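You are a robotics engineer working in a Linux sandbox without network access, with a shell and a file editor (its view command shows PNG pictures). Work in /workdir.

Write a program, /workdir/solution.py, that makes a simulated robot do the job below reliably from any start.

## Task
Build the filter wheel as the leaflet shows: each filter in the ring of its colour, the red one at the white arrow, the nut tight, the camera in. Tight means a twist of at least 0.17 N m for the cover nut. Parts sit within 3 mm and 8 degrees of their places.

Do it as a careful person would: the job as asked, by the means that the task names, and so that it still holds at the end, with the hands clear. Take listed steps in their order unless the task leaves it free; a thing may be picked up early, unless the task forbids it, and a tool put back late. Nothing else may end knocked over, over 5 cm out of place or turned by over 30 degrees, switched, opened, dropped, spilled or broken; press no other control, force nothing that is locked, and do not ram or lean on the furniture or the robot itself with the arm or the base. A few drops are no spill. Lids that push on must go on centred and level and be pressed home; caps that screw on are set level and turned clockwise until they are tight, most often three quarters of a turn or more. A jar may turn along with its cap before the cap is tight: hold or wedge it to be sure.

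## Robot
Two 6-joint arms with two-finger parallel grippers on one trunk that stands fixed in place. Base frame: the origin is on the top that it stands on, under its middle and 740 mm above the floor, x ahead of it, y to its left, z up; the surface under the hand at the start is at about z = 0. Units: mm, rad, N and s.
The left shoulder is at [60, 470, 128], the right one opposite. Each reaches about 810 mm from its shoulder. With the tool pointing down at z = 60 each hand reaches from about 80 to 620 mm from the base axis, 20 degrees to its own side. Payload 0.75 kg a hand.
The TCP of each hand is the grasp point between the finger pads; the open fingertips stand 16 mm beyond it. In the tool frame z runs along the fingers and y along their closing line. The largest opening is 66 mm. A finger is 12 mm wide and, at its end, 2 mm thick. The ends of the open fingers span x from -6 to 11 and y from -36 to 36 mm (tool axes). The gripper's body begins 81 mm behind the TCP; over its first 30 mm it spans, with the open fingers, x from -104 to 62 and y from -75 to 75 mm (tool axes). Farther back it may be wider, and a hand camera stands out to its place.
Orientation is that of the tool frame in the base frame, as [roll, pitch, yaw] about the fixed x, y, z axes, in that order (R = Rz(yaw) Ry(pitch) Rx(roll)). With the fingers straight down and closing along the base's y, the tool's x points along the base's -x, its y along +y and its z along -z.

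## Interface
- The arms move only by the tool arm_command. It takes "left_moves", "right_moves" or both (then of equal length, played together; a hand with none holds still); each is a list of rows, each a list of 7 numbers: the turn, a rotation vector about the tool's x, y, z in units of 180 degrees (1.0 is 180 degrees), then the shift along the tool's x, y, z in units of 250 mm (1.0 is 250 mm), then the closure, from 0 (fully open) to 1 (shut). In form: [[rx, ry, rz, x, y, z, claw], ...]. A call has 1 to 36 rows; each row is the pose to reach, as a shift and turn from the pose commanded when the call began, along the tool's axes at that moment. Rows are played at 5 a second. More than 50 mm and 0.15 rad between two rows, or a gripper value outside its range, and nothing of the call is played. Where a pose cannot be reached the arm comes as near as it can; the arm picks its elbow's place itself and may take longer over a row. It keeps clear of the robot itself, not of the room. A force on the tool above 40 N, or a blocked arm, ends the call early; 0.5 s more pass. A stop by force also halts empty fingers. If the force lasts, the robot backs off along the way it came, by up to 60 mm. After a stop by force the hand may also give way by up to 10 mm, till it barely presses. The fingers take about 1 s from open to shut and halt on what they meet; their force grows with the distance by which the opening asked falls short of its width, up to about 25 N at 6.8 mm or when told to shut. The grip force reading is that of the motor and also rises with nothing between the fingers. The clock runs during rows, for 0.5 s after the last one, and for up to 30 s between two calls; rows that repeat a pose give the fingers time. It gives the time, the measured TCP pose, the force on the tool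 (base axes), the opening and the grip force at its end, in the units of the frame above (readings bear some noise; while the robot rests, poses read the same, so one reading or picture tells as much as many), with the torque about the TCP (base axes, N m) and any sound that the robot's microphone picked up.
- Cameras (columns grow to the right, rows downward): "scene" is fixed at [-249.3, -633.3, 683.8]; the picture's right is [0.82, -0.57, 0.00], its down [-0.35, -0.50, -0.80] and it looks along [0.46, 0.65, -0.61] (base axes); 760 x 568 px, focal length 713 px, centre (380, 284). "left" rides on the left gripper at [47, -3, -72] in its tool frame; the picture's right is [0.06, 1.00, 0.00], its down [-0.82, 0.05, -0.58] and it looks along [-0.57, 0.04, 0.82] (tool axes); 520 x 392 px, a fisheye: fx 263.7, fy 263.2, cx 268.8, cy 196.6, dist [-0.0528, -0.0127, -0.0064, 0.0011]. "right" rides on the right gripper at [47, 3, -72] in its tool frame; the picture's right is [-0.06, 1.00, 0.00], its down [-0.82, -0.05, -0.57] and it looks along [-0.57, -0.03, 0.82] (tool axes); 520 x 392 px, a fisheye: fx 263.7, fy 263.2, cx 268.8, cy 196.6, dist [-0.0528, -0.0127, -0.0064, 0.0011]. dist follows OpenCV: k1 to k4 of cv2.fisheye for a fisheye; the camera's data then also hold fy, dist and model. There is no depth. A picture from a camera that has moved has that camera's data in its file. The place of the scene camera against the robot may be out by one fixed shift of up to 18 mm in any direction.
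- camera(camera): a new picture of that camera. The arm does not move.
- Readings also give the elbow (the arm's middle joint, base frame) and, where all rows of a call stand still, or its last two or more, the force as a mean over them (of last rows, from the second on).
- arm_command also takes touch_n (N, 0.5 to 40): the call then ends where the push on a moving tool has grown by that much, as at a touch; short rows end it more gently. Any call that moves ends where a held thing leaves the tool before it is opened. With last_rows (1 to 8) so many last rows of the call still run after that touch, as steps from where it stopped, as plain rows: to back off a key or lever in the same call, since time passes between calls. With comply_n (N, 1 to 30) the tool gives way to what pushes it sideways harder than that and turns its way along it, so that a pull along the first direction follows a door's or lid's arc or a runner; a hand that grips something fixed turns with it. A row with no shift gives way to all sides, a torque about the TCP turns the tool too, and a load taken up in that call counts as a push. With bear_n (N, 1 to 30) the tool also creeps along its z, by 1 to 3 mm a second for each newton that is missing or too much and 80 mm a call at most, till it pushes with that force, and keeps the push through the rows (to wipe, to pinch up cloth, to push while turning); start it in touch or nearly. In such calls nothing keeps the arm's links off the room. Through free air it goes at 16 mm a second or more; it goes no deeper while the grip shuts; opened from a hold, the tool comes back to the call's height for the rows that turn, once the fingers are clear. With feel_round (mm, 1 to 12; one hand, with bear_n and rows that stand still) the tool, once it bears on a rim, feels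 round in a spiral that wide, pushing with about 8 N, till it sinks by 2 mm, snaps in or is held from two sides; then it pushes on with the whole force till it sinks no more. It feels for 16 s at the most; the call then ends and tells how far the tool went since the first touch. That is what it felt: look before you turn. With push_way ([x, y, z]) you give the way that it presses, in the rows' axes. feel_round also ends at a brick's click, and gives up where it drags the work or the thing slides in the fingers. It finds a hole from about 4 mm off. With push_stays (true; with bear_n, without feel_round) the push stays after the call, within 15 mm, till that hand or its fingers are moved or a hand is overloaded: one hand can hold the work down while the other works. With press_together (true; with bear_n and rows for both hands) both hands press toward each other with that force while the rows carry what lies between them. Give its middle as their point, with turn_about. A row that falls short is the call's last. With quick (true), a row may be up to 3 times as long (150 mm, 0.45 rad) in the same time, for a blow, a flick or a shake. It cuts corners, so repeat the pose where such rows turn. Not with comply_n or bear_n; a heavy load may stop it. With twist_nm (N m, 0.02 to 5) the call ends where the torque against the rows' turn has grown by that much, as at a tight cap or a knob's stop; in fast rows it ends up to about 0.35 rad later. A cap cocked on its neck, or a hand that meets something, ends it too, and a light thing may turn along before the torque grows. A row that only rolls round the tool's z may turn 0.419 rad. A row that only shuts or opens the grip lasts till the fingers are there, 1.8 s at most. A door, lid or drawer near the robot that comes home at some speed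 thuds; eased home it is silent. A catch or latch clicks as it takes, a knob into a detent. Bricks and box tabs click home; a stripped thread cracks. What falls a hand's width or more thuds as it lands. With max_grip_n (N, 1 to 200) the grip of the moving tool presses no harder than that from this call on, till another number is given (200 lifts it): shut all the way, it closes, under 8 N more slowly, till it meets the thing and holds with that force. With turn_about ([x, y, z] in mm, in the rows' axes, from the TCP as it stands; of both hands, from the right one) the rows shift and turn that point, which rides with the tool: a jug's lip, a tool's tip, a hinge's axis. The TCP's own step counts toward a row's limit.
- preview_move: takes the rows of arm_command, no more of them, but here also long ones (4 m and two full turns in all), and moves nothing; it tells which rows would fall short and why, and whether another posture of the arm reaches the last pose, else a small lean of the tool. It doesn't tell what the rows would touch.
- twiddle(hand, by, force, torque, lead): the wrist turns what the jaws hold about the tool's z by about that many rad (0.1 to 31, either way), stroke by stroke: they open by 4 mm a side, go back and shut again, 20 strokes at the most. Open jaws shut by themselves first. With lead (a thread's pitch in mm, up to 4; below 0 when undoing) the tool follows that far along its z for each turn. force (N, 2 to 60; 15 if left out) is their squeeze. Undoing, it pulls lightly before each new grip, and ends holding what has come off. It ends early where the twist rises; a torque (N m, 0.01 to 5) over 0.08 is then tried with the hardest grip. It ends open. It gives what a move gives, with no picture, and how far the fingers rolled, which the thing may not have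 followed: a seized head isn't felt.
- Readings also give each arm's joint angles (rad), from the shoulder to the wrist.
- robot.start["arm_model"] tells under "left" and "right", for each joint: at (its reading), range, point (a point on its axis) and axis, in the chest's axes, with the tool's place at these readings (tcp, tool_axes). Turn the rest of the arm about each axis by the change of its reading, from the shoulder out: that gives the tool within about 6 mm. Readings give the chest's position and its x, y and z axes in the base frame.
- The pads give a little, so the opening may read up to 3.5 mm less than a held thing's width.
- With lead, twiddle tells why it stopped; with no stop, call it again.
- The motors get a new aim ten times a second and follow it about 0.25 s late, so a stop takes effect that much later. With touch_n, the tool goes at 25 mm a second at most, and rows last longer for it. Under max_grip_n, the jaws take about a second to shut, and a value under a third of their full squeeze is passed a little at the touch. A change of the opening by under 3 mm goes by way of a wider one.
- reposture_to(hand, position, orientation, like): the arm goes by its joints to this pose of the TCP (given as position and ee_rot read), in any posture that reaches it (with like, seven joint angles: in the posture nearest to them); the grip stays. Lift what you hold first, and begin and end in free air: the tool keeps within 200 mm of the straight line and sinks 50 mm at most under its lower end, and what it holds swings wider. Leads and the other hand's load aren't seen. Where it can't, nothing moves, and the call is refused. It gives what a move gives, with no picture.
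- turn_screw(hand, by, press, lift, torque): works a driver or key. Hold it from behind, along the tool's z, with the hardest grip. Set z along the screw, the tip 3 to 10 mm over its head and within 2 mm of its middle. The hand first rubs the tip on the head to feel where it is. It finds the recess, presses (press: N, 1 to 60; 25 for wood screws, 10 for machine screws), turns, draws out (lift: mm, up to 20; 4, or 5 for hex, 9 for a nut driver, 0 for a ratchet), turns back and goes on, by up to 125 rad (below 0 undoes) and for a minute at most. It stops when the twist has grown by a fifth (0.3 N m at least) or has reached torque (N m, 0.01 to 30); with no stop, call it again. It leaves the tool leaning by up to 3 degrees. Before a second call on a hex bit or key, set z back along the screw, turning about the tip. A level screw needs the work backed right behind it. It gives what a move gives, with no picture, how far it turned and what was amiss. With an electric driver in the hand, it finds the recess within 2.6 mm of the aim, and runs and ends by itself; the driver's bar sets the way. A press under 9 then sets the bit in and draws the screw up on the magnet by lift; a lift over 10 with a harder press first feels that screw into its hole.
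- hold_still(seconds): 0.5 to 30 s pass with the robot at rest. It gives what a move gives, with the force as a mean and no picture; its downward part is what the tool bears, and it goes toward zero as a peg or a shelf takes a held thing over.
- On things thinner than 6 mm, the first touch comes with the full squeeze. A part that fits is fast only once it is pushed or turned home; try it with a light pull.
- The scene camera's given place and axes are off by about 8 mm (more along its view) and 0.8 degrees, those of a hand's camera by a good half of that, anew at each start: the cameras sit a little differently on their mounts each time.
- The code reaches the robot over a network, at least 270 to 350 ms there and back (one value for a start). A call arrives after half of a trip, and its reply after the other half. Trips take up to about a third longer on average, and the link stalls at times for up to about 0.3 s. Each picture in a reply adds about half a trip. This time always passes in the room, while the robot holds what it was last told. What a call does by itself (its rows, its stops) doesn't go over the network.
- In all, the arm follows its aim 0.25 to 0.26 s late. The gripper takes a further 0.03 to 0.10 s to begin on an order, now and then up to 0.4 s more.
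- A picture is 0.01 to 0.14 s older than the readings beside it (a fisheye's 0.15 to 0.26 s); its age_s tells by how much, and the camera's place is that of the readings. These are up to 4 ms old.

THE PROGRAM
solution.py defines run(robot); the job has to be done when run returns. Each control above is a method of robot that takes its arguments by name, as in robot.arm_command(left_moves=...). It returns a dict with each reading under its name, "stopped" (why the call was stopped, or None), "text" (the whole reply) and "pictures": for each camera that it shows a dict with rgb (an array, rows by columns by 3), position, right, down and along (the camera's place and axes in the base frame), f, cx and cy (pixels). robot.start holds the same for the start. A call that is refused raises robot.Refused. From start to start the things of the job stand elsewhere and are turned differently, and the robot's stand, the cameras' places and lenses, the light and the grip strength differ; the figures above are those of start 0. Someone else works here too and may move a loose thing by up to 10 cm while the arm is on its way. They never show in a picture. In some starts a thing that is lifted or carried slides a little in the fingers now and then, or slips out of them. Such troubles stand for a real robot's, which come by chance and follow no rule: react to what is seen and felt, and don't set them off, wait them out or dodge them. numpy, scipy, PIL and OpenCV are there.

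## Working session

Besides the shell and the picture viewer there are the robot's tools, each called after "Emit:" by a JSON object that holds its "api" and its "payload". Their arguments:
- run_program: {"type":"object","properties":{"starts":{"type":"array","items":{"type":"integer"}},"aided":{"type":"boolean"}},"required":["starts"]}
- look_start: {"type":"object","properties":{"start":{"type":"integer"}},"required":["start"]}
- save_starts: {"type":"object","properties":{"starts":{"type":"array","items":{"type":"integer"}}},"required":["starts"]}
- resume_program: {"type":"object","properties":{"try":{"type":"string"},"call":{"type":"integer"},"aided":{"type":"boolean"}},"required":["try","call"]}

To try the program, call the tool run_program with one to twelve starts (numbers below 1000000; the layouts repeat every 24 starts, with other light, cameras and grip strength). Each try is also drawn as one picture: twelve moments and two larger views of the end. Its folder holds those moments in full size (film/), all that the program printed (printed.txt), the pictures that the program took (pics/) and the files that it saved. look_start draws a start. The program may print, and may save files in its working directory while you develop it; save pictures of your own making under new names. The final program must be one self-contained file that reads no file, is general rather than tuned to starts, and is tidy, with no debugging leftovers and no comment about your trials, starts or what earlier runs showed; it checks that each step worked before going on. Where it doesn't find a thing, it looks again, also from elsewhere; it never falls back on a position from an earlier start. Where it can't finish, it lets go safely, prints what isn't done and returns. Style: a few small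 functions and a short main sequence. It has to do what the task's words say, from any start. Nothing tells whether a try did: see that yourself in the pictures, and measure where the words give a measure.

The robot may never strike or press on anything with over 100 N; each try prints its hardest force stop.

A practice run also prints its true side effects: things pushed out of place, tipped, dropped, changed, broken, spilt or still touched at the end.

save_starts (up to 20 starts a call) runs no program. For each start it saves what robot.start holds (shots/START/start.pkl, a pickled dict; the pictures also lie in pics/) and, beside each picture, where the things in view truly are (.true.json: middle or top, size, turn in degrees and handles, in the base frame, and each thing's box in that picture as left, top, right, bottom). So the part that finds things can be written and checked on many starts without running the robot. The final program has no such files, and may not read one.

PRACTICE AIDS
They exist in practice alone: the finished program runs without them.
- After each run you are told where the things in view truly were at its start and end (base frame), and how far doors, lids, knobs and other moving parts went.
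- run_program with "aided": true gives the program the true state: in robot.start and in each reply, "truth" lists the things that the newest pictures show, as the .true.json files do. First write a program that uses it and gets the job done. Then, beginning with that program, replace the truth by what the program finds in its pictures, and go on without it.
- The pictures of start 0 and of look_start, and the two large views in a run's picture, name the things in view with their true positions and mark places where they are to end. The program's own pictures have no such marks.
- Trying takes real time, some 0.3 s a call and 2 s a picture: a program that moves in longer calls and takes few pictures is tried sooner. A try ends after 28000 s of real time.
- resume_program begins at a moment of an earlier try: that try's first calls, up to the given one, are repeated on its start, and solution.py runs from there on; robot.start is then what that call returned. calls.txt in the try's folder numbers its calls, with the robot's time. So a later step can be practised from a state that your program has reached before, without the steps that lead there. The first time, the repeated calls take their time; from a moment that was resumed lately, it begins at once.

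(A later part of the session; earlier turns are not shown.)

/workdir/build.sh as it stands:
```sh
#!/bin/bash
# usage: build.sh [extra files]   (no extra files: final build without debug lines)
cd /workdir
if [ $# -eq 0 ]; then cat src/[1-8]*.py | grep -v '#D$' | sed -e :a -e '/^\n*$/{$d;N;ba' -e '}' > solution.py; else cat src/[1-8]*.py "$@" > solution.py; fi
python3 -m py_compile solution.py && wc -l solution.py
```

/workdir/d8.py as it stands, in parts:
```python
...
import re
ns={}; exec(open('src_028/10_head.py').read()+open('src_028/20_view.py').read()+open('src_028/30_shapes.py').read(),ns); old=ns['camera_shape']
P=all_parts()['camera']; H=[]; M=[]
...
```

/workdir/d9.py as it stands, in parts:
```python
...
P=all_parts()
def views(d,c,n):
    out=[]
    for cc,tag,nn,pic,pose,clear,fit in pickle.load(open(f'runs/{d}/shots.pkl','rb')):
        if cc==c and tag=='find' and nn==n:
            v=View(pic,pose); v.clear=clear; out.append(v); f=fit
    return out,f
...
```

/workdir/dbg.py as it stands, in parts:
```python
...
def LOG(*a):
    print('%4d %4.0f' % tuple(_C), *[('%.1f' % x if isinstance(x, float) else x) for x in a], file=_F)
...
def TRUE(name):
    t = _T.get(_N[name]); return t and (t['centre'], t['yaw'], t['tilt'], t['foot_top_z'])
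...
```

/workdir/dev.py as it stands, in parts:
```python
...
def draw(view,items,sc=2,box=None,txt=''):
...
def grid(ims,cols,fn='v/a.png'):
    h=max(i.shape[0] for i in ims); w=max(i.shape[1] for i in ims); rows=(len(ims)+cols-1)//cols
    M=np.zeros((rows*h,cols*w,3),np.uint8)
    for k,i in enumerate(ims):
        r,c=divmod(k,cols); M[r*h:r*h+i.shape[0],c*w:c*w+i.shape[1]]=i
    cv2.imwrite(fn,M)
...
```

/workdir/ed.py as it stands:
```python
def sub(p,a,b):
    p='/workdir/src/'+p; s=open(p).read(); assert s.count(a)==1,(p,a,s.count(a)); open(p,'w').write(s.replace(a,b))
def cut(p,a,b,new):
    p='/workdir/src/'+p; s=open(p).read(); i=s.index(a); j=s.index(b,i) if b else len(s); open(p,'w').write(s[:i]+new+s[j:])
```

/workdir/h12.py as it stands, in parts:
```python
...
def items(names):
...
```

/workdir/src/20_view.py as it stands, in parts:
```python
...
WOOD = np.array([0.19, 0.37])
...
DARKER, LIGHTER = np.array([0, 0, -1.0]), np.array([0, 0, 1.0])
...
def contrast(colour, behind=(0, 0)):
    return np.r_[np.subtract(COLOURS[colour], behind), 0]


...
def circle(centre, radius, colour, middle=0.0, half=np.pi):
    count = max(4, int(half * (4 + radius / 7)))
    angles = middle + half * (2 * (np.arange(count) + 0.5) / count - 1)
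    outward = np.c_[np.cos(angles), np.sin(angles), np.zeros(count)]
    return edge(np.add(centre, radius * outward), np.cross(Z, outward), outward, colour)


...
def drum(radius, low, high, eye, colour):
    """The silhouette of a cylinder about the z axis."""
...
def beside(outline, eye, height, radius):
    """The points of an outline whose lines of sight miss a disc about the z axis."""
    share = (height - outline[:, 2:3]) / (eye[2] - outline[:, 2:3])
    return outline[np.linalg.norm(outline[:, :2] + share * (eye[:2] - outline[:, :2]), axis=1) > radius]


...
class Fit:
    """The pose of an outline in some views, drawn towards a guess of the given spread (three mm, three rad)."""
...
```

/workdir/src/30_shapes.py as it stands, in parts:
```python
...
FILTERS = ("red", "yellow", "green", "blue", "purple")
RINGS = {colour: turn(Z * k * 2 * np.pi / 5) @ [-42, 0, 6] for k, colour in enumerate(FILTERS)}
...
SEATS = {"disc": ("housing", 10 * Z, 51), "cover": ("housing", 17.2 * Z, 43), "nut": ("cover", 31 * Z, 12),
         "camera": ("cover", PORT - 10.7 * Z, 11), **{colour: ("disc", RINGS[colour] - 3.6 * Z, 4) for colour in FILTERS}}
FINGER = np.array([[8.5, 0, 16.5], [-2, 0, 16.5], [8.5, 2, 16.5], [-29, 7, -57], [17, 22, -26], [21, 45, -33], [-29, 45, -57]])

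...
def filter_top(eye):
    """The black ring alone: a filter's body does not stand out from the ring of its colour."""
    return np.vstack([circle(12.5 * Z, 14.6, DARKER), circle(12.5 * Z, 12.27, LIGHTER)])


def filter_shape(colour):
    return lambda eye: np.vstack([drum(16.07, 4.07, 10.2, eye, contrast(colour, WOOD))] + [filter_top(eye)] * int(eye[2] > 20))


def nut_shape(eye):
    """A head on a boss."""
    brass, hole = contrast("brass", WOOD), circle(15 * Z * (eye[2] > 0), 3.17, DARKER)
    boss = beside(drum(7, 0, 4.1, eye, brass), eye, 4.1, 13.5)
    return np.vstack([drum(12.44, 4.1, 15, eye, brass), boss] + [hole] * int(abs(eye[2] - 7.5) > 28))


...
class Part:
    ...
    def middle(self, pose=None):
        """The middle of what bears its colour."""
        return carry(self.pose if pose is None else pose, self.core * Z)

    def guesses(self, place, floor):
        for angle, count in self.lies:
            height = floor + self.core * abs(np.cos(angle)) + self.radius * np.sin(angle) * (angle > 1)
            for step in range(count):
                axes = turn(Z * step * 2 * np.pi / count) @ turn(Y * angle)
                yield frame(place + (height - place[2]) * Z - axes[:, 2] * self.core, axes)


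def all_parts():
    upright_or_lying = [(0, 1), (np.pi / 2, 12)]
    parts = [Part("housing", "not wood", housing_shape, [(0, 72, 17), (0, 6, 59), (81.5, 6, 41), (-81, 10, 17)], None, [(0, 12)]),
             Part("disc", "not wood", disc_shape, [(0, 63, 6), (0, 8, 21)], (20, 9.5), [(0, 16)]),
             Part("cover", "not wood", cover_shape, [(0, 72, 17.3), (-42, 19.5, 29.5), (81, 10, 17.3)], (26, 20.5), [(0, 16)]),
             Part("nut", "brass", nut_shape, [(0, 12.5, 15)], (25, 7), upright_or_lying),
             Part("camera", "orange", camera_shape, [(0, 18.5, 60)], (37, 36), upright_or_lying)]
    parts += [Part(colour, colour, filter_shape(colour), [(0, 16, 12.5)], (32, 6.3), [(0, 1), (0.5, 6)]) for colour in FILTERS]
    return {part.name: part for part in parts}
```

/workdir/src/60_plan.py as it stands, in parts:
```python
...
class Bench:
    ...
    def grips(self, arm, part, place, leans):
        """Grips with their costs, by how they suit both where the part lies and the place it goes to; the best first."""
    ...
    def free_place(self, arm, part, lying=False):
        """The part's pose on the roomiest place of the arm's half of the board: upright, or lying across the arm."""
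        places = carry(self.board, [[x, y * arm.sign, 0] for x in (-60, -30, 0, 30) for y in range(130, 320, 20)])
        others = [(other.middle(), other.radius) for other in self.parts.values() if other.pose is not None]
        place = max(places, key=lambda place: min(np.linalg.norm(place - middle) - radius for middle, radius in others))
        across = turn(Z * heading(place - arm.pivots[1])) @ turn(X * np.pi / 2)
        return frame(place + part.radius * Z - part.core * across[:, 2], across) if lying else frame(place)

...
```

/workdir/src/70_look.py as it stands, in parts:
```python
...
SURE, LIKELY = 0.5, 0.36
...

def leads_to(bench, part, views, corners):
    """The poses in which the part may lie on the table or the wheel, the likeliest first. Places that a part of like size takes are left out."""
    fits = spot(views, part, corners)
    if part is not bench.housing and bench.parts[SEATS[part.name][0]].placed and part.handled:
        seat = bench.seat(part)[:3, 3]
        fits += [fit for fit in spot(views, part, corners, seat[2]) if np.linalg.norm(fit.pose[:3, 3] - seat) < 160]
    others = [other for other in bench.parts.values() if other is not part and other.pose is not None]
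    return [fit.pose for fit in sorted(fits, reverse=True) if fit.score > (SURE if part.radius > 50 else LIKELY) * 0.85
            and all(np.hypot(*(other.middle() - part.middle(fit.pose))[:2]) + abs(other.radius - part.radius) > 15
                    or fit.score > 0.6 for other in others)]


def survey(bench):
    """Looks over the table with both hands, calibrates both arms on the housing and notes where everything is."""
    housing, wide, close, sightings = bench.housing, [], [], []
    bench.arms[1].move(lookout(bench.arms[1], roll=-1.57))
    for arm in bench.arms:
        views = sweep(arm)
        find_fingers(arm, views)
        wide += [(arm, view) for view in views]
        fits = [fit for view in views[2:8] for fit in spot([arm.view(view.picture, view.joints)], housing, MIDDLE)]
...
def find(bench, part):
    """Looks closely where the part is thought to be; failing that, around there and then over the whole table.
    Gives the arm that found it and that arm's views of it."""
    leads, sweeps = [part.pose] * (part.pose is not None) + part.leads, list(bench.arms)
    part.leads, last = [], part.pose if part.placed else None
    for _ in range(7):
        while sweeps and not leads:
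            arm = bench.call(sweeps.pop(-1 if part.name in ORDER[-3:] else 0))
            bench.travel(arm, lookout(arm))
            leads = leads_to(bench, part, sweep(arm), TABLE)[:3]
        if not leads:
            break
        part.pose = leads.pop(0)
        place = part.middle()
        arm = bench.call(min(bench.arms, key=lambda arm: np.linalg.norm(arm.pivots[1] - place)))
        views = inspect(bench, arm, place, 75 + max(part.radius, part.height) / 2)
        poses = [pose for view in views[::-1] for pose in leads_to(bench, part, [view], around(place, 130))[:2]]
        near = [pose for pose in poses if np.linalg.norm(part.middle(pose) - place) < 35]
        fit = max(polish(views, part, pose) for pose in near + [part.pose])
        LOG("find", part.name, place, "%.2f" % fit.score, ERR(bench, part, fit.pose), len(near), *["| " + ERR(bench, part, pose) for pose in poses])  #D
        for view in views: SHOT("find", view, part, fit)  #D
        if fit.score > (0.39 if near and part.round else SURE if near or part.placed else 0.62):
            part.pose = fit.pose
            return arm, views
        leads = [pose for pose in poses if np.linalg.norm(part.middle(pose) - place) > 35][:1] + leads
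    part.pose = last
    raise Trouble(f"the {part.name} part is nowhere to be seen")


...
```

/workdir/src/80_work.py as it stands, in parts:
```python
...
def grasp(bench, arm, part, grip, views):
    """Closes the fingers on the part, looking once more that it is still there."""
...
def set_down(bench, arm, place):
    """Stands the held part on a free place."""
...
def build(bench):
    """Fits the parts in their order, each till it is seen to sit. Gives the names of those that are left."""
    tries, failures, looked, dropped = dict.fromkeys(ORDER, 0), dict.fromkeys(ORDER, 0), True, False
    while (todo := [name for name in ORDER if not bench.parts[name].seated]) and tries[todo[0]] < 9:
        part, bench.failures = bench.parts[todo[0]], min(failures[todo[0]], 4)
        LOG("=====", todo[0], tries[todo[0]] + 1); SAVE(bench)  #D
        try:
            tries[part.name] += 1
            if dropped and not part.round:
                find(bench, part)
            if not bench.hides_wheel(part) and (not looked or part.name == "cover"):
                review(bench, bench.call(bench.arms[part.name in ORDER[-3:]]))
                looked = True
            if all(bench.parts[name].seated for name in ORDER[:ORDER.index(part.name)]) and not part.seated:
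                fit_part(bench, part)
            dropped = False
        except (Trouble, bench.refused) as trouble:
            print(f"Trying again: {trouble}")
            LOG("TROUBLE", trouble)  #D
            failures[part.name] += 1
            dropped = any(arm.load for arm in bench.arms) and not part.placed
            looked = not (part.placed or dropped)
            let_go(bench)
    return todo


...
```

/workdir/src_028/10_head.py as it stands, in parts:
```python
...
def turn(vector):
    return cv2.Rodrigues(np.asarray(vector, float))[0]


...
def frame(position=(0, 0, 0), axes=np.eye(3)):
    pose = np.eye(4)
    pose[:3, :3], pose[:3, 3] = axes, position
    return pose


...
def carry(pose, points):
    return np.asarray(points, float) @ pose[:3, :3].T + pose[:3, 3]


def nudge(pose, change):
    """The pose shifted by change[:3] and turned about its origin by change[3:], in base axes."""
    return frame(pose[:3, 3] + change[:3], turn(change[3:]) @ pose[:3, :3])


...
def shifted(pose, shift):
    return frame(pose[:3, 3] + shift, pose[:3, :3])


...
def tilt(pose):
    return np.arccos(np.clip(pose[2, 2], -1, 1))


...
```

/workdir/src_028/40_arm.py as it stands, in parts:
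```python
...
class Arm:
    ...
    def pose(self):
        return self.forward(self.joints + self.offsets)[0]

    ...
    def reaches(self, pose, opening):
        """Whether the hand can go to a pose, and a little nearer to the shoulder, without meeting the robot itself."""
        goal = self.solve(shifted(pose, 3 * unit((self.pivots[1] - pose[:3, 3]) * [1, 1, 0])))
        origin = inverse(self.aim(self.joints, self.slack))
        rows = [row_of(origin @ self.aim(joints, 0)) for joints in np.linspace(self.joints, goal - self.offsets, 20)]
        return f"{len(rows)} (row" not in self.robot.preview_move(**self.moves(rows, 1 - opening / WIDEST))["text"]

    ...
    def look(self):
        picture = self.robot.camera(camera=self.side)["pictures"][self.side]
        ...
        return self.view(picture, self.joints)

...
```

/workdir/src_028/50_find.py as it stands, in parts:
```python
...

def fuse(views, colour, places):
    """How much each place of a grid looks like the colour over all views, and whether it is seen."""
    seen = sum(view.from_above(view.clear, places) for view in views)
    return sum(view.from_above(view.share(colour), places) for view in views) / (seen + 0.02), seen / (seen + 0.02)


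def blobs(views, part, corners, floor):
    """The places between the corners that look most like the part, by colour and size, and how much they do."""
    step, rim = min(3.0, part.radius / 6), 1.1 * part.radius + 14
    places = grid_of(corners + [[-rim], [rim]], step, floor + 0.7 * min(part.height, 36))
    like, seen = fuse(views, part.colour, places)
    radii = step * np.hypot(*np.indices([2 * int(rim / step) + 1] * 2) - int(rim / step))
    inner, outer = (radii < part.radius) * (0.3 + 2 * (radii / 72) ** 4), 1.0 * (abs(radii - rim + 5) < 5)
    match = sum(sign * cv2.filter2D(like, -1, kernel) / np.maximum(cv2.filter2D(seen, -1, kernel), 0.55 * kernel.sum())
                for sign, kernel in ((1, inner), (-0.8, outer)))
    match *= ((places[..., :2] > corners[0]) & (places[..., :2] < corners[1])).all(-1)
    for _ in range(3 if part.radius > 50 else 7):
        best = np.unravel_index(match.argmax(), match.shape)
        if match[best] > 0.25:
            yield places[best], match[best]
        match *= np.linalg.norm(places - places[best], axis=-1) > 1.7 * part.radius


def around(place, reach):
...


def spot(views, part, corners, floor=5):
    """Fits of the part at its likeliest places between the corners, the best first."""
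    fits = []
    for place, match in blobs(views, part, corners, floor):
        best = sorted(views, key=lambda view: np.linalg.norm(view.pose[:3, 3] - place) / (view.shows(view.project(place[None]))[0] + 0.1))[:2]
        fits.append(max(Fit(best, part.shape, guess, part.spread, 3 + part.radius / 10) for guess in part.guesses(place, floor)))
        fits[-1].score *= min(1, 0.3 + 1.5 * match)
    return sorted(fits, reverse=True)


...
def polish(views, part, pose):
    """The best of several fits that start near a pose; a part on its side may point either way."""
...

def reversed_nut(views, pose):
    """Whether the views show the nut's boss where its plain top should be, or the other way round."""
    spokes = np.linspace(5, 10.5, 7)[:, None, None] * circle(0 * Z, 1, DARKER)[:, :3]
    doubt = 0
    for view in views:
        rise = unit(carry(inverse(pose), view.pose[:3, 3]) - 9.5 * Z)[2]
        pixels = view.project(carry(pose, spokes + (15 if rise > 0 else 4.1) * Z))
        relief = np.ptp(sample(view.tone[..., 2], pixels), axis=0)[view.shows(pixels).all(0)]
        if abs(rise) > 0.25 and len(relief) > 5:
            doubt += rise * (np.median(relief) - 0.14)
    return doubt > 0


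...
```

```bash
cd /workdir && export OMP_NUM_THREADS=1; cat > e1.py <<'E'
from ed import *
cut('30_shapes.py','def filter_shape(colour):','def nut_shape','''def filter_shape(colour, eye):
    """A coloured body on a dark spigot."""
    body = drum(16.07, 4.07, 10.2, eye, contrast(colour, WOOD))
    if eye[2] < -20:
        return np.vstack([beside(body, eye, 0, 14.2), circle(0 * Z, 14.2, DARKER)])
    return np.vstack([body] + [filter_top(eye)] * int(eye[2] > 20))


''')
sub('30_shapes.py','filter_shape(colour), [','functools.partial(filter_shape, colour), [')
sub('30_shapes.py','''        for angle, count in self.lies:
            height = floor + self.core * abs(np.cos(angle)) + self.radius * np.sin(angle) * (angle > 1)''','''        for angle, count in FALLEN if self.handled and self.round else self.lies:
            height = floor + self.core * abs(np.cos(angle)) + self.radius * np.sin(angle) * (angle > 1)''')
sub('30_shapes.py','FINGER = np','FALLEN = [(0, 1), (0.5, 6), (np.pi / 2, 12), (np.pi, 1)]\nFINGER = np')
sub('50_find.py','def blobs(views, part, corners, floor):','def blobs(views, part, corners, floor, colour):')
sub('50_find.py','fuse(views, part.colour, places)','fuse(views, colour, places)')
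sub('50_find.py','def spot(views, part, corners, floor=5):','def spot(views, part, corners, floor=5, colour=None):')
sub('50_find.py','blobs(views, part, corners, floor):\n        best','blobs(views, part, corners, floor, colour or part.colour):\n        best')
sub('50_find.py','def reversed_nut','''def rummage(views, part, pose, dice):
    """The best of many fits that start at random over a pose, for a wide part that leans on something."""
    best = Fit(views, part.shape, pose, part.spread)
    for start in itertools.takewhile(lambda _: best.score < 0.65, range(70)):
        guess = nudge(best.pose if start % 2 else shifted(pose, 20 * Z), dice.normal(0, [10, 10, 8, 0.22, 0.22, 0.15]))
        best = max(best, Fit(views, part.shape, guess, part.spread, 12))
    return best


def reversed_nut''')
sub('70_look.py','''    others = [other for other in bench''','''    if part.handled and part.name in FILTERS:  # Upside down it shows little colour.
        fits += [fit for fit in spot(views, part, corners, colour="clutter") if tilt(fit.pose) > 2 and fit.score > SURE]
    others = [other for other in bench''')
sub('70_look.py','''        LOG("find", part.name''','''        if part.handled and not (part.round or part.placed):
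            fit = max(fit, rummage(views, part, fit.pose if fit.score > LIKELY else part.pose, bench.dice))
        LOG("find", part.name''')
sub('70_look.py','''        if fit.score > (0.39 if near and part.round else SURE if near or part.placed else 0.62):''','''        trusting = bench.failures not in (2, 3)  # A weak match that has led nowhere may be something else.
        if fit.score > (0.39 if trusting and near and part.round else SURE if trusting and near or part.placed else 0.6):''')
E
python3 e1.py; cat > d10.py <<'E'
from d9 import *
class B: pass
b=B(); b.parts=P; b.housing=P['housing']
for n in P: P[n].handled=True
P['disc'].placed=True; P['disc'].pose=frame([271,-37,19]); b.seat=lambda part: P['disc'].pose@frame(SEATS[part.name][1])
ims=[]
for c in (287,292,300,310,318):
    V,f=views('029_start22',c,'blue'); part=P['blue']; t=time.process_time()
    for v in V:
        L=leads_to(b,part,[v],around(np.array([270,0]),130))
        print(c,[(part.middle(p).round(),round(np.degrees(tilt(p))),round(Fit([v],part.shape,p,part.spread).score,2)) for p in L[:4]])
    for p in L[:3]:
        f=polish(V,part,p); print('    polish',part.middle(f.pose),np.degrees(tilt(f.pose)),f.score)
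    print(time.process_time()-t)
V,f=views('029_start22',287,'blue'); f=polish(V,part,frame([297,62,21],turn(X*np.pi))); print(f.pose,f.score)
grid([draw(v,[(part.shape,f.pose)],sc=4,box=45) for v in V],2)
E
python3 d10.py
```

```text
287 [(array([297.,  64.,  13.]), 177, np.float64(0.72)), (array([227., -46.,  17.]), 103, np.float64(0.6)), (array([304., -10.,  22.]), 176, np.float64(0.56)), (array([230., -34.,  23.]), 179, np.float64(0.56))]
287 [(array([298.,  65.,  14.]), 179, np.float64(0.8)), (array([300.,  -8.,  36.]), 104, np.float64(0.46))]
    polish [297.69  64.76  14.97] 179.05379609879566 0.7057585197558791
    polish [300.43  -8.88  34.68] 112.87791437926491 0.42311738876833377
9.228931556
292 [(array([312., -11.,  14.]), 173, np.float64(0.66)), (array([228., -35.,  10.]), 175, np.float64(0.53)), (array([305., -19.,  30.]), 169, np.float64(0.76)), (array([230., -44.,  26.]), 179, np.float64(0.58))]
292 [(array([228., -40.,  24.]), 174, np.float64(0.85)), (array([228., -38.,  14.]), 173, np.float64(0.76)), (array([299., -15.,  30.]), 163, np.float64(0.51))]
    polish [228.35 -38.12  15.22] 174.7654723116376 0.6293055495682138
    polish [228.52 -37.95  14.56] 174.47756996079653 0.6052682155409936
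    polish [299.17 -14.13  28.71] 157.89660677031014 0.4117607485655507
10.747452971000001
300 [(array([299.,  67.,  11.]), 174, np.float64(0.87)), (array([299.,  66.,  12.]), 174, np.float64(0.89)), (array([228., -42.,  26.]), 178, np.float64(0.62)), (array([230., -31.,  -0.]), 18, np.float64(0.58))]
300 [(array([227., -42.,  24.]), 178, np.float64(0.6)), (array([231., -32.,   6.]), 108, np.float64(0.67))]
    polish [228.65 -38.36  16.17] 175.22414024782972 0.6124466059470184
    polish [230.4  -33.36   6.46] 117.95449740788487 0.5143985310867671
10.480556543000002
310 [(array([301.,  66.,  11.]), 173, np.float64(0.88)), (array([298.,  65.,  13.]), 174, np.float64(0.86)), (array([282.,  53.,  28.]), 174, np.float64(0.74)), (array([235., -38.,  19.]), 110, np.float64(0.55))]
310 [(array([300.,  68.,   9.]), 175, np.float64(0.82)), (array([229., -39.,  26.]), 174, np.float64(0.84)), (array([231., -37.,   9.]), 15, np.float64(0.49)), (array([299., -14.,  31.]), 164, np.float64(0.68))]
    polish [298.29  64.59  13.13] 174.15248351208558 0.8143901002060571
    polish [229.14 -38.6   16.72] 177.87741586782278 0.6657830661436115
    polish [229.68 -38.59  15.68] 4.078021386490143 0.5221453207590583
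10.185237627000003
318 [(array([298.,  68.,  10.]), 173, np.float64(0.86)), (array([298.,  68.,  11.]), 173, np.float64(0.86)), (array([227., -35.,  10.]), 176, np.float64(0.55)), (array([230., -44.,  26.]), 179, np.float64(0.58))]
318 [(array([298.,  67.,  10.]), 175, np.float64(0.72)), (array([225., -39.,  10.]), 164, np.float64(0.6)), (array([230., -39.,  23.]), 172, np.float64(0.73)), (array([301., -13.,  13.]), 156, np.float64(0.52))]
    polish [297.34  65.22  13.1 ] 174.3508310922564 0.7967865031781469
    polish [227.7  -38.77  16.21] 172.36047397642147 0.5784955214776936
    polish [227.74 -38.75  16.4 ] 172.79907822877547 0.5718773694260817
11.255176264999996
[[  0.99   0.13  -0.02 297.79]
 [  0.13  -0.99  -0.01  64.82]
 [ -0.02   0.01  -1.    21.15]
 [  0.     0.     0.     1.  ]] 0.7104905768541945
```

View /workdir/v/a.png

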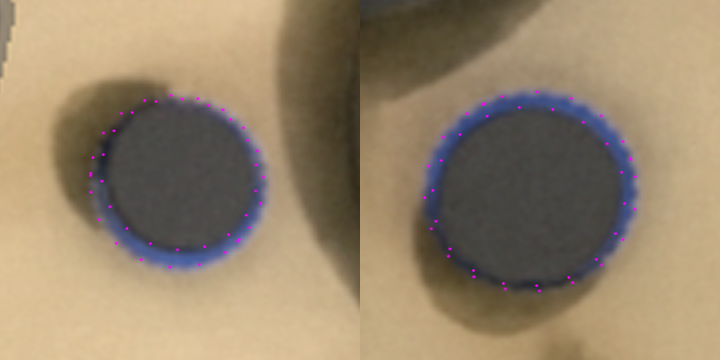

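```bash
cd /workdir && export OMP_NUM_THREADS=1; cat > e1.py <<'E'
from ed import *
cut('70_look.py','def leads_to(','def survey','''def mistaken(bench, part, fit):
    """Whether a fit is rather of something else: a part of like size, an empty ring, or the blue window under the red ring."""
    def apart(place):
        return np.hypot(*(place - part.middle(fit.pose))[:2])

    disc, weak = bench.parts["disc"], fit.score < 0.6
    if disc.placed and part.name in FILTERS:
        rings = [colour for colour, centre in RINGS.items() if apart(carry(disc.pose, centre)) < 15]
        if rings and (tilt(fit.pose) > 1 or weak and (part.name, *rings) == ("blue", "red")):
            return True
    others = [other for other in bench.parts.values() if other is not part and other.pose is not None]
    return weak and any(apart(other.middle()) + abs(other.radius - part.radius) < 15 for other in others)


def leads_to(bench, part, views, corners):
    """The poses in which the part may lie on the table or the wheel, the likeliest first."""
    fits = spot(views, part, corners)
    if part.handled and bench.parts[SEATS[part.name][0]].placed:
        seat = bench.seat(part)[:3, 3]
        fits += [fit for fit in spot(views, part, corners, seat[2]) if np.linalg.norm(fit.pose[:3, 3] - seat) < 160]
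    if part.handled and part.name in FILTERS:  # Upside down it shows little colour.
        fits += [fit for fit in spot(views, part, corners, colour="clutter") if tilt(fit.pose) > 2 and fit.score > 0.6]
    least = 0.85 * (LIKELY if part.round else SURE)
    return [fit.pose for fit in sorted(fits, reverse=True) if fit.score > least and not mistaken(bench, part, fit)]


''')
E
python3 e1.py; sed -i "s/^for n in P: P\[n\].handled=True/P['blue'].handled=True/" d10.py; python3 d10.py | cut -c1-200; grep -n "def \|^class " src/*.py | wc -l
```

```text
287 [(array([297.,  64.,  13.]), 177, np.float64(0.72))]
287 [(array([298.,  65.,  14.]), 179, np.float64(0.8))]
    polish [297.69  64.76  14.97] 179.05379609879566 0.7057585197558791
8.105745685999999
292 []
292 []
9.491240008000002
300 [(array([299.,  67.,  11.]), 174, np.float64(0.87)), (array([299.,  66.,  12.]), 174, np.float64(0.89)), (array([292.,  53.,  27.]), 176, np.float64(0.7))]
300 []
8.376577716
310 [(array([301.,  66.,  11.]), 173, np.float64(0.88)), (array([298.,  65.,  13.]), 174, np.float64(0.86)), (array([282.,  53.,  28.]), 174, np.float64(0.74))]
310 [(array([300.,  68.,   9.]), 175, np.float64(0.82))]
    polish [298.29  64.59  13.13] 174.15248351208558 0.8143901002060571
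9.147776112000003
318 [(array([298.,  68.,  10.]), 173, np.float64(0.86)), (array([298.,  68.,  11.]), 173, np.float64(0.86)), (array([294.,  49.,  27.]), 175, np.float64(0.63))]
318 [(array([298.,  67.,  10.]), 175, np.float64(0.72))]
    polish [297.34  65.22  13.1 ] 174.3508310922564 0.7967865031781469
9.594897930999998
[[  0.99   0.13  -0.02 297.79]
 [  0.13  -0.99  -0.01  64.82]
 [ -0.02   0.01  -1.    21.15]
 [  0.     0.     0.     1.  ]] 0.7104905768541945
136
```

```bash
cd /workdir && export OMP_NUM_THREADS=1; cat > e1.py <<'E'
from ed import *
sub('70_look.py','part.leads, last = [], part.pose if part.placed else None','part.leads, last = [], part.pose')
sub('80_work.py','''            dropped = any(arm.load for arm in bench.arms) and not part.placed''','''            dropped = (dropped or any(arm.load for arm in bench.arms)) and not part.placed''')
E
python3 e1.py; cat > stage2.py <<'E'

_fit_part, _staged = fit_part, set()
def restage(bench, part, place_of, leans):
    arm, views = find(bench, part); place = place_of(arm)
    for cost, grip in bench.grips(arm, part, place, leans):
        if arm.reaches(part.pose @ grip, 44): break
    LOG("STAGE cost", cost); grasp(bench, arm, part, grip, views); set_down(bench, arm, place); arm.look(); LOG("STAGED", TRUE(part.name))
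def fit_part(bench, part):
    if part.name in ("purple", "blue") and part.name not in _staged:
        _staged.add(part.name)
        restage(bench, part, lambda arm: bench.free_place(arm, part, lying=True), [0.64, 0.72, 0.8, 0.88])
        if part.name == "blue":
            restage(bench, part, lambda arm: bench.free_place(arm, part) @ frame(12.5 * Z, turn(X * np.pi)), [2.2, 2.36, 2.5])
        part.pose = frame(part.middle() * [1, 1, 0] + [8, -6, 9])
    return _fit_part(bench, part)
_run2 = run
def run(robot):
    global ORDER
    ORDER = ORDER
    _b = globals()['build']
    def build2(bench):
        for n in ORDER[3:]: bench.parts[n].seated = True
        return _b(bench)
    globals()['build'] = build2
    _run2(robot)
E
./build.sh dbg.py stage2.py
```

```text
1362 solution.py
```

Emit:
{"api": "run_program", "payload": {"starts": [13,14], "aided": true}}

```text
start 13: the program ran to its end; ended at 1281 s after 582 calls; force stops 2, the hardest at 58 N; side effects: none; picture: runs/030_start13/film.png
truly, at the start (base frame, mm): filter disc middle [285.0, 227.0, 20.0], turned -40.0 degrees; red filter middle [198.0, 427.0, 12.0], turned -140.0 degrees; yellow filter middle [11.0, 288.0, 6.0], turned 178.0 degrees; green filter middle [320.0, 340.0, 15.0], turned -90.0 degrees; blue filter middle [253.0, 338.0, 15.0], turned -90.0 degrees; purple filter middle [308.0, 408.0, 15.0], turned 56.0 degrees; wheel cover middle [221.0, -131.0, 25.0], turned -7.0 degrees; planet camera middle [321.0, -276.0, 39.0], turned 5.0 degrees; cover nut middle [233.0, -247.0, 17.0], turned 0.0 degrees; filter wheel leaflet middle [503.0, 51.0, 133.0], turned -94.0 degrees; wheel housing middle [264.0, 60.0, 39.0], turned -90.0 degrees; filter wheel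 board middle [265.0, 60.0, 5.0], turned -90.0 degrees; yellow plug middle [377.0, -366.0, 7.0], turned -90.0 degrees; yellow lead middle [263.0, -398.0, 3.0]; yellow plug middle [377.0, -430.0, 7.0], turned -90.0 degrees
truly, at the end (base frame, mm): filter disc middle [292.0, 271.0, 28.0], turned -90.0 degrees; red filter middle [201.0, 430.0, 12.0], turned -133.0 degrees; yellow filter middle [11.0, 288.0, 6.0], turned 178.0 degrees; green filter middle [340.0, 364.0, 15.0], turned -84.0 degrees; blue filter middle [268.0, 375.0, 15.0], turned -41.0 degrees; purple filter middle [279.0, 311.0, 25.0], turned -52.0 degrees; wheel cover middle [222.0, -129.0, 25.0], turned -7.0 degrees; planet camera middle [321.0, -275.0, 39.0], turned 4.0 degrees; cover nut middle [233.0, -246.0, 17.0], turned 0.0 degrees; yellow plug middle [377.0, -430.0, 7.0], turned -90.0 degrees; red plug middle [376.0, -491.0, 7.0], turned -90.0 degrees; yellow plug middle [377.0, -366.0, 7.0], turned -90.0 degrees; red plug middle [376.0, -555.0, 7.0], turned -90.0 degrees; yellow lead middle [263.0, -398.0, 3.0]; red lead middle [263.0, -523.0, 3.0]; green plug middle [378.0, -616.0, 7.0], turned -90.0 degrees
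Trying again: the purple part is no longer where it was
Trying again: the left hand was stopped in row 3 (left hand): the force on the tool passed its limit at 42 N (the readings are from after the stop); the commanded pose is now the measured one
Not done: disc, purple, blue

start 14: the program ran to its end; ended at 1653 s after 796 calls; force stops 0; side effects: none; picture: runs/030_start14/film.png
truly, at the start (base frame, mm): filter disc middle [285.0, 128.0, 20.0], turned -40.0 degrees; red filter middle [192.0, 303.0, 15.0], turned 160.0 degrees; yellow filter middle [99.0, 168.0, 6.0], turned 26.0 degrees; green filter middle [315.0, 274.0, 15.0], turned -168.0 degrees; blue filter middle [253.0, 274.0, 15.0], turned 106.0 degrees; purple filter middle [155.0, 366.0, 6.0], turned -123.0 degrees; wheel cover middle [148.0, -271.0, 23.0], turned 60.0 degrees; planet camera middle [328.0, -359.0, 39.0], turned -91.0 degrees; cover nut middle [223.0, -412.0, 8.0], turned 135.0 degrees; wheel housing middle [265.0, -40.0, 39.0], turned -90.0 degrees; filter wheel board middle [265.0, -40.0, 5.0], turned -90.0 degrees; filter wheel leaflet middle [499.0, -124.0, 133.0], turned -88.0 degrees; yellow plug middle [378.0, -466.0, 7.0], turned -90.0 degrees; yellow lead middle [263.0, -498.0, 3.0]
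truly, at the end (base frame, mm): filter disc middle [263.0, -349.0, 20.0], turned -90.0 degrees; red filter middle [192.0, 303.0, 15.0], turned 160.0 degrees; yellow filter middle [99.0, 168.0, 6.0], turned 26.0 degrees; green filter middle [315.0, 274.0, 15.0], turned -168.0 degrees; blue filter middle [253.0, 274.0, 15.0], turned 106.0 degrees; purple filter middle [249.0, -310.0, 17.0], turned -161.0 degrees; wheel cover middle [140.0, -269.0, 22.0], turned 60.0 degrees; planet camera middle [345.0, -353.0, 39.0], turned -90.0 degrees; cover nut middle [219.0, -421.0, 8.0], turned 134.0 degrees; yellow plug middle [378.0, -466.0, 7.0], turned -90.0 degrees; yellow plug middle [378.0, -530.0, 7.0], turned -90.0 degrees; yellow lead middle [263.0, -498.0, 3.0]; red plug middle [376.0, -591.0, 7.0], turned -90.0 degrees; red plug middle [376.0, -655.0, 7.0], turned -90.0 degrees; red lead middle [263.0, -623.0, 3.0]; green plug middle [378.0, -716.0, 7.0], turned -90.0 degrees
Trying again: the purple part is no longer where it was
Trying again: the housing part is nowhere to be seen
Trying again: the housing part is nowhere to be seen
Trying again: the housing part is nowhere to be seen
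Trying again: the housing part is nowhere to be seen
Trying again: the housing part is nowhere to be seen
Not done: disc, purple, blue
```

```bash
cd /workdir && grep -vE "    down|refit|lead|  short" runs/030_start13/log.txt | cut -c1-190 | sed -n 8,100p
```

```text
 113  258 in hand disc 0.69 [-0.1 -0.  -0.1  0.  -0.4  0. ] open 18.9
 116  263 in hand disc 0.81 [ 0.   0.   0.  -0.1  0.  -0. ] open 18.9
 123  273 over seat [-0.6 -0.9 55.2  0.3  0.1  0.1] ([265.0, 60.0, 83.0], -90.0, 1, [72.0, 94.0]) ([264.0, 60.0, 39.0], -90.0, 0, [9.0, 68.0])
 150  310   review disc [-0.4 -0.4 -0.7] tilt 0.6 yaw 0.2 ([265.0, 60.0, 28.0], -90.0, 0, [17.0, 38.0])
 150  310   housing ([264.0, 60.0, 39.0], -90.0, 0, [9.0, 68.0])
 150  310 ===== purple 1
 154  319 find purple [313.1 402.7  16.6] 0.81 err [ 511.8 -379.9   18. ] tilt 1.3/0 2 | err [ 511.9 -380.    16.6] tilt 1.5/0 | err [ 512.1 -380.1   18. ] tilt 1.3/0
 157  319 STAGE cost 5.6
 160  332 hover 0.70 0.61 err [ 511.5 -379.5   19.5] tilt 0.6/0
 165  341 at grip [-0.  -0.1 -0.2 -0.2  0.2 -0.1]
 167  342 in hand purple 0.38 [ 0.1  0.1 -0.8  0.   0.5 -0.3] open 30.5
 172  352 in hand purple 0.60 [ 0.1  0.1 -0.2  0.   0.2 -0.2] open 30.5
 180  364 STAGED ([203.0, 227.0, 25.0], -59.0, 90, [7.0, 44.0])
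 184  374 find purple [211.  220.6  15.2] 0.57 err [ 424.3 -110.5   18.3] tilt 95.1/90 4 | err [ 425.7 -112.2   19. ] tilt 90.1/90 | err [ 425.6 -112.1   20. ] tilt 90.3/90 | err [ 424.3 -11
 184  374 cost 271.5
 185  374 cost 38.9 lean 45.8 [292.7 246.9   7.7]
 188  395 hover 0.37 0.28 err [ 424.4 -110.4   18.6] tilt 95.0/90
 188  395 TROUBLE the purple part is no longer where it was
 192  405 ===== purple 2
 196  412 find purple [202.8 223.2  24.7] 0.61 err [ 426.1 -112.1   18.9] tilt 90.7/90 3 | err [ 425.5 -112.    20.5] tilt 90.5/90 | err [ 426.1 -112.1   18.5] tilt 83.9/90 | err [ 543.5 -14
 196  412 cost 169.6
 197  412 cost 7.8 lean 45.8 [292.7 246.9   7.7]
 200  431 hover 0.56 0.73 err [ 426.3 -112.1   19.8] tilt 90.2/90
 204  439 at grip [-0.3 -0.4  0.1 -0.   0.1 -0. ]
 206  441 in hand purple 0.56 [ 0.   0.1 -1.1 -0.   0.2  0. ] open 30.2
 210  453 in hand purple 0.64 [ 0.   0.1 -0.  -0.   0.3  0.2] open 30.2
 217  465 ===== purple 3
 221  475 find purple [291.8 248.5  16.6] 0.83 err [ 374.1 -223.6   20.2] tilt 4.7/0 2 | err [ 373.6 -223.5   18.8] tilt 4.5/0 | err [ 374.2 -223.9   18. ] tilt 4.6/0
 222  475 cost 1.4 lean 0.0 None
 224  488 hover 0.80 0.87 err [ 373.7 -223.4   19.1] tilt 3.2/0
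 231  499 at grip [ 0.2 -0.1 -0.7 -0.2 -0.1 -0. ]
 233  501 in hand purple 0.76 [-0.9  0.3 -0.4  0.2 -0.5  0. ] open 30.5
 235  503 in hand purple 0.76 [-0.2  0.1  0.2 -0.1 -0.5 -0. ] open 30.5
 237  507 in hand purple 0.74 [ 0.3  0.  -0.  -0.2  1.   0. ] open 30.5
 244  517 over seat [-0.2 -1.4  8.2  0.  -0.  -0.5] ([252.0, 98.0, 34.0], -53.0, 0, [27.0, 40.0]) ([265.0, 60.0, 28.0], -90.0, 0, [17.0, 38.0])
 260  552 find housing [ 217.4 -143.5   -0.9] 0.32 err [-0.3 -0.4 17.2] tilt 0.6/0 0
 285  603 find housing [266.2  57.   16.5] 0.54 err [-1.3  0.5 -0.8] tilt 0.4/0 2 | err [-1.5 -5.7 -5.8] tilt 3.4/0 | err [-1.3  0.4 -1.3] tilt 0.2/0
 285  603   review purple [ 4.8 -0.9  0.4] tilt 0.7 yaw 0.0 ([252.0, 99.0, 25.0], -52.0, 0, [19.0, 32.0])
 285  603   UNSEATED purple False
 285  603   review disc [204.1 -18.7  -0.1] tilt 0.4 yaw 83.0 ([265.0, 60.0, 28.0], -90.0, 0, [17.0, 38.0])
 285  603   UNSEATED disc False
 285  603   housing ([265.0, 60.0, 39.0], -90.0, 0, [9.0, 68.0])
 285  603 ===== disc 2
 289  616 find disc [468.   38.7  19.6] 0.04 err [ 210.5 -231.6   43.3] tilt 21.5/0 0
 315  694 find disc [266.6  57.6  21.3] 0.63 err [203.4 -23.4  16.4] tilt 0.7/0 2 | err [203.1 -23.   17.7] tilt 0.3/0 | err [203.7 -23.7  16.9] tilt 0.6/0
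 315  694 cost 130.1
 316  694 cost 0.9 lean 0.0 [202.8 226.5   7.7]
 318  719 hover 0.63 0.73 err [203.6 -23.1  17.2] tilt 0.5/0
 328  734 at grip [-0.8  1.6 -1.2  0.4 -0.3  0.1]
 330  736 in hand disc 0.62 [-0.1  0.4 -0.6 -0.1  0.  -0.3] open 19.4
 333  741 in hand disc 0.76 [-0.1  0.   0.  -0.1 -0.4  0. ] open 19.4
 338  750 ===== disc 3
 342  756 find disc [203.6 227.3  20.3] 0.59 err [428.   55.5  17.6] tilt 0.3/0 2 | err [427.7  56.1  18.3] tilt 0.3/0 | err [428.4  55.1  17.9] tilt 0.2/0
 342  756 cost 130.3
 343  756 cost 0.9 lean 0.0 [292.5 286.9   7.7]
 345  781 hover 0.61 0.73 err [428.   56.   18.1] tilt 0.3/0
 354  795 at grip [-0.1 -0.  -0.8 -0.   0.  -0.2]
 356  797 in hand disc 0.65 [-0.2  0.4 -0.4 -0.1  0.  -0.1] open 18.9
 360  802 in hand disc 0.76 [ 0.   0.  -0.  -0.   0.1 -0. ] open 18.9
 365  813 ===== disc 4
 369  819 find disc [293.8 286.8  20.7] 0.65 err [409.1 -27.9  18.2] tilt 0.2/0 1 | err [409.5 -28.3  18.2] tilt 0.1/0
 369  819 cost 130.4
 370  819 cost 0.9 lean 0.0 [203.  186.5   7.6]
 372  847 hover 0.65 0.71 err [409.3 -27.9  18. ] tilt 0.2/0
 379  858 at grip [ 0.4 -0.2 -0.3 -0.1 -0.1  0.1]
 381  860 in hand disc 0.63 [-0.1  0.5 -0.3 -0.1 -0.   0.1] open 18.9
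 385  867    > arm_command stops so far: 1, the hardest at 42 N stopped in row 3 (left hand): the force on the tool passed its limit at 42 N (the readings are from after the stop); the comma
 385  867 TROUBLE the left hand was stopped in row 3 (left hand): the force on the tool passed its limit at 42 N (the readings are from after the stop); the commanded pose is now the measure
 389  871 in hand disc 0.75 [ 1.1  0.  -2.7 -0.1  0.6 -0.1] open 18.9
 390  873    > arm_command stops so far: 2, the hardest at 58 N stopped in row 2 (left hand): the force on the tool passed its limit at 58 N (the readings are from after the stop); the comma
 395  883 ===== disc 5
 399  891 find disc [205.2 187.2  57.1] 0.67 err [387.7  48.8  18.5] tilt 1.1/0 0 | err [387.5  49.2  17.5] tilt 0.6/0 | err [387.9  48.3  17.1] tilt 0.6/0
 408  921 find housing [ 217.4 -143.5   -0.9] 0.30 err [60.  -0.8 17.4] tilt 0.4/0 0
 453 1007 find housing [203.2 192.6  15. ] 0.53 err [62.3 -2.7  0.2] tilt 1.4/0 0
 453 1007   housing ([205.0, 191.0, 39.0], -92.0, 0, [9.0, 68.0])
 457 1017 find disc [206.5 189.1  20.5] 0.67 err [387.7  49.1  18.8] tilt 0.9/0 2 | err [387.4  49.2  18.2] tilt 0.6/0 | err [388.   48.9  17.5] tilt 1.1/0
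 457 1017 cost 125.9
 458 1017 cost 1.4 lean 0.0 [292.6 266.9   7.7]
 460 1033 hover 0.66 0.72 err [387.5  49.2  18.2] tilt 0.4/0
 468 1046 at grip [ 0.1  0.3 -0.3 -0.2  0.2 -0.1]
 470 1047 in hand disc 0.62 [-0.7  0.5 -0.3 -0.3 -0.2 -0. ] open 18.9
 474 1052 in hand disc 0.77 [-0.  -0.   0.1 -0.  -0.1  0. ] open 18.9
 479 1062 ===== disc 6
 483 1069 find disc [293.4 267.   20.7] 0.66 err [389.9 -28.7  19.5] tilt 0.6/0 2 | err [389.2 -28.9  18. ] tilt 0.1/0 | err [390.4 -29.   17.9] tilt 1.0/0
 483 1069 cost 126.5
 484 1069 cost 1.7 lean 0.0 [203.  186.5   7.6]
 486 1087 hover 0.62 0.71 err [389.5 -28.7  18.7] tilt 0.2/0
 492 1097 at grip [ 0.3 -0.1  0.2 -0.2  0.1  0. ]
 494 1099 in hand disc 0.61 [-0.9  0.4  0.1  0.  -0.6 -0. ] open 18.9
 499 1105 in hand disc 0.74 [ 0.1  0.  -1.3 -0.2 -0.2 -0. ] open 18.9
 504 1115 ===== disc 7
 508 1121 find disc [204.5 187.1  20.2] 0.68 err [386.8  51.2  17.7] tilt 0.6/0 2 | err [386.7  51.4  17.9] tilt 0.8/0 | err [386.9  50.8  17.5] tilt 0.5/0
 508 1121 cost 126.0
```

View /workdir/runs/030_start13/film.png

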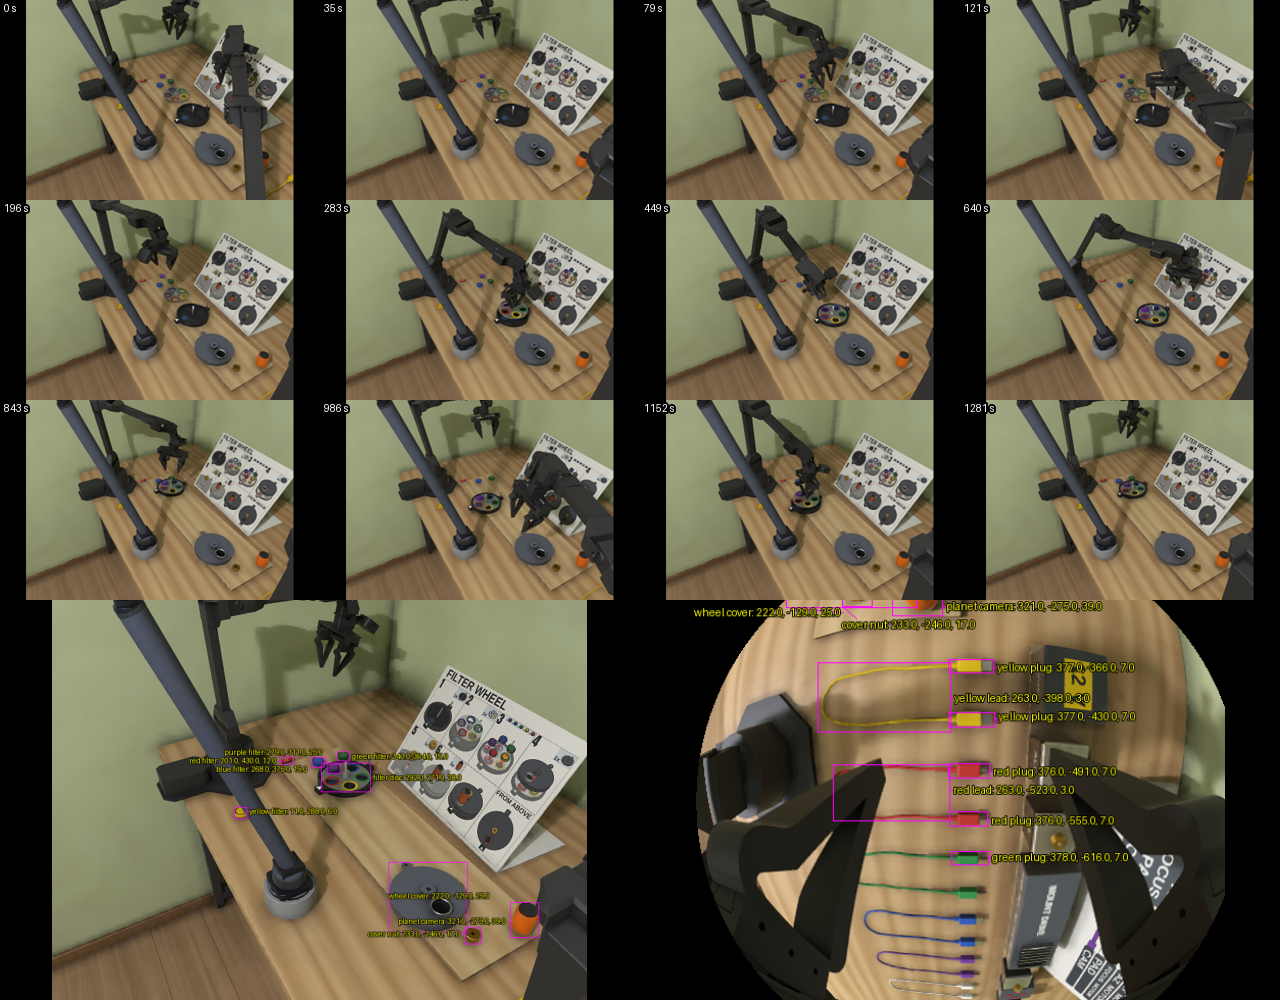

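```bash
cd /workdir && python3 - <<'E'
s=open('stage2.py').read()
s=s[:s.index('_run2 = run')].replace('def fit_part(bench, part):\n','def fit_part(bench, part):\n    if part.name == "green": raise KeyError("end of test")\n')
open('stage2.py','w').write(s)
E
./build.sh dbg.py stage2.py
```

```text
1353 solution.py
```

Emit:
{"api": "run_program", "payload": {"starts": [13,14], "aided": true}}

```text
start 13: the program ran to its end; ended at 638 s after 324 calls; force stops 0; side effects: none; picture: runs/031_start13/film.png
truly, at the start (base frame, mm): filter disc middle [285.0, 227.0, 20.0], turned -40.0 degrees; red filter middle [198.0, 427.0, 12.0], turned -140.0 degrees; yellow filter middle [11.0, 288.0, 6.0], turned 178.0 degrees; green filter middle [320.0, 340.0, 15.0], turned -90.0 degrees; blue filter middle [253.0, 338.0, 15.0], turned -90.0 degrees; purple filter middle [308.0, 408.0, 15.0], turned 56.0 degrees; wheel cover middle [221.0, -131.0, 25.0], turned -7.0 degrees; planet camera middle [321.0, -276.0, 39.0], turned 5.0 degrees; cover nut middle [233.0, -247.0, 17.0], turned 0.0 degrees; filter wheel leaflet middle [503.0, 51.0, 133.0], turned -94.0 degrees; wheel housing middle [264.0, 60.0, 39.0], turned -90.0 degrees; filter wheel board middle [265.0, 60.0, 5.0], turned -90.0 degrees; yellow plug middle [377.0, -366.0, 7.0], turned -90.0 degrees; yellow lead middle [263.0, -398.0, 3.0]; yellow plug middle [377.0, -430.0, 7.0], turned -90.0 degrees
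truly, at the end (base frame, mm): filter disc middle [266.0, 60.0, 28.0], turned -90.0 degrees; red filter middle [198.0, 427.0, 12.0], turned -140.0 degrees; yellow filter middle [11.0, 288.0, 6.0], turned 178.0 degrees; green filter middle [320.0, 340.0, 15.0], turned -90.0 degrees; blue filter middle [299.0, 84.0, 25.0], turned -127.0 degrees; purple filter middle [252.0, 100.0, 25.0], turned -121.0 degrees; wheel cover middle [221.0, -131.0, 25.0], turned -7.0 degrees; planet camera middle [321.0, -276.0, 39.0], turned 5.0 degrees; cover nut middle [233.0, -247.0, 17.0], turned 0.0 degrees; wheel housing middle [265.0, 60.0, 39.0], turned -90.0 degrees; filter wheel board middle [265.0, 60.0, 5.0], turned -90.0 degrees; red plug middle [376.0, -491.0, 7.0], turned -90.0 degrees; yellow plug middle [377.0, -430.0, 7.0], turned -90.0 degrees; filter wheel leaflet middle [503.0, 51.0, 133.0], turned -94.0 degrees; red plug middle [376.0, -555.0, 7.0], turned -90.0 degrees; yellow plug middle [377.0, -366.0, 7.0], turned -90.0 degrees
EXC ^^^^^^^^^^^^
  File "solution.py", line 1346, in fit_part
    if part.name == "green": raise KeyError("end of test")
                             ^^^^^^^^^^^^^^^^^^^^^^^^^^^^^
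KeyError: 'end of test'

start 14: the program ran to its end; ended at 757 s after 366 calls; force stops 0; side effects: none; picture: runs/031_start14/film.png
truly, at the start (base frame, mm): filter disc middle [285.0, 128.0, 20.0], turned -40.0 degrees; red filter middle [192.0, 303.0, 15.0], turned 160.0 degrees; yellow filter middle [99.0, 168.0, 6.0], turned 26.0 degrees; green filter middle [315.0, 274.0, 15.0], turned -168.0 degrees; blue filter middle [253.0, 274.0, 15.0], turned 106.0 degrees; purple filter middle [155.0, 366.0, 6.0], turned -123.0 degrees; wheel cover middle [148.0, -271.0, 23.0], turned 60.0 degrees; planet camera middle [328.0, -359.0, 39.0], turned -91.0 degrees; cover nut middle [223.0, -412.0, 8.0], turned 135.0 degrees; wheel housing middle [265.0, -40.0, 39.0], turned -90.0 degrees; filter wheel board middle [265.0, -40.0, 5.0], turned -90.0 degrees; filter wheel leaflet middle [499.0, -124.0, 133.0], turned -88.0 degrees; yellow plug middle [378.0, -466.0, 7.0], turned -90.0 degrees; yellow lead middle [263.0, -498.0, 3.0]
truly, at the end (base frame, mm): filter disc middle [265.0, -40.0, 28.0], turned -90.0 degrees; red filter middle [192.0, 303.0, 15.0], turned 160.0 degrees; yellow filter middle [99.0, 168.0, 6.0], turned 26.0 degrees; green filter middle [315.0, 274.0, 15.0], turned -168.0 degrees; blue filter middle [253.0, 274.0, 15.0], turned 106.0 degrees; purple filter middle [128.0, 457.0, 6.0], turned -120.0 degrees; wheel cover middle [148.0, -271.0, 23.0], turned 60.0 degrees; planet camera middle [328.0, -359.0, 39.0], turned -91.0 degrees; cover nut middle [223.0, -412.0, 8.0], turned 135.0 degrees; yellow plug middle [378.0, -466.0, 7.0], turned -90.0 degrees; yellow plug middle [378.0, -530.0, 7.0], turned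 -90.0 degrees; yellow lead middle [263.0, -498.0, 3.0]; red plug middle [376.0, -591.0, 7.0], turned -90.0 degrees; red plug middle [376.0, -655.0, 7.0], turned -90.0 degrees; red lead middle [263.0, -623.0, 3.0]; green plug middle [378.0, -716.0, 7.0], turned -90.0 degrees
Trying again: the purple part is no longer where it was
Trying again: there is no room to grip the purple part
Trying again: the purple part is nowhere to be seen
Trying again: the purple part is nowhere to be seen
Trying again: there is no room to grip the purple part
Trying again: there is no room to grip the purple part
Trying again: there is no room to grip the purple part
Trying again: there is no room to grip the purple part
Trying again: there is no room to grip the purple part
Not done: purple, blue, green, yellow, red, cover, nut, camera
```

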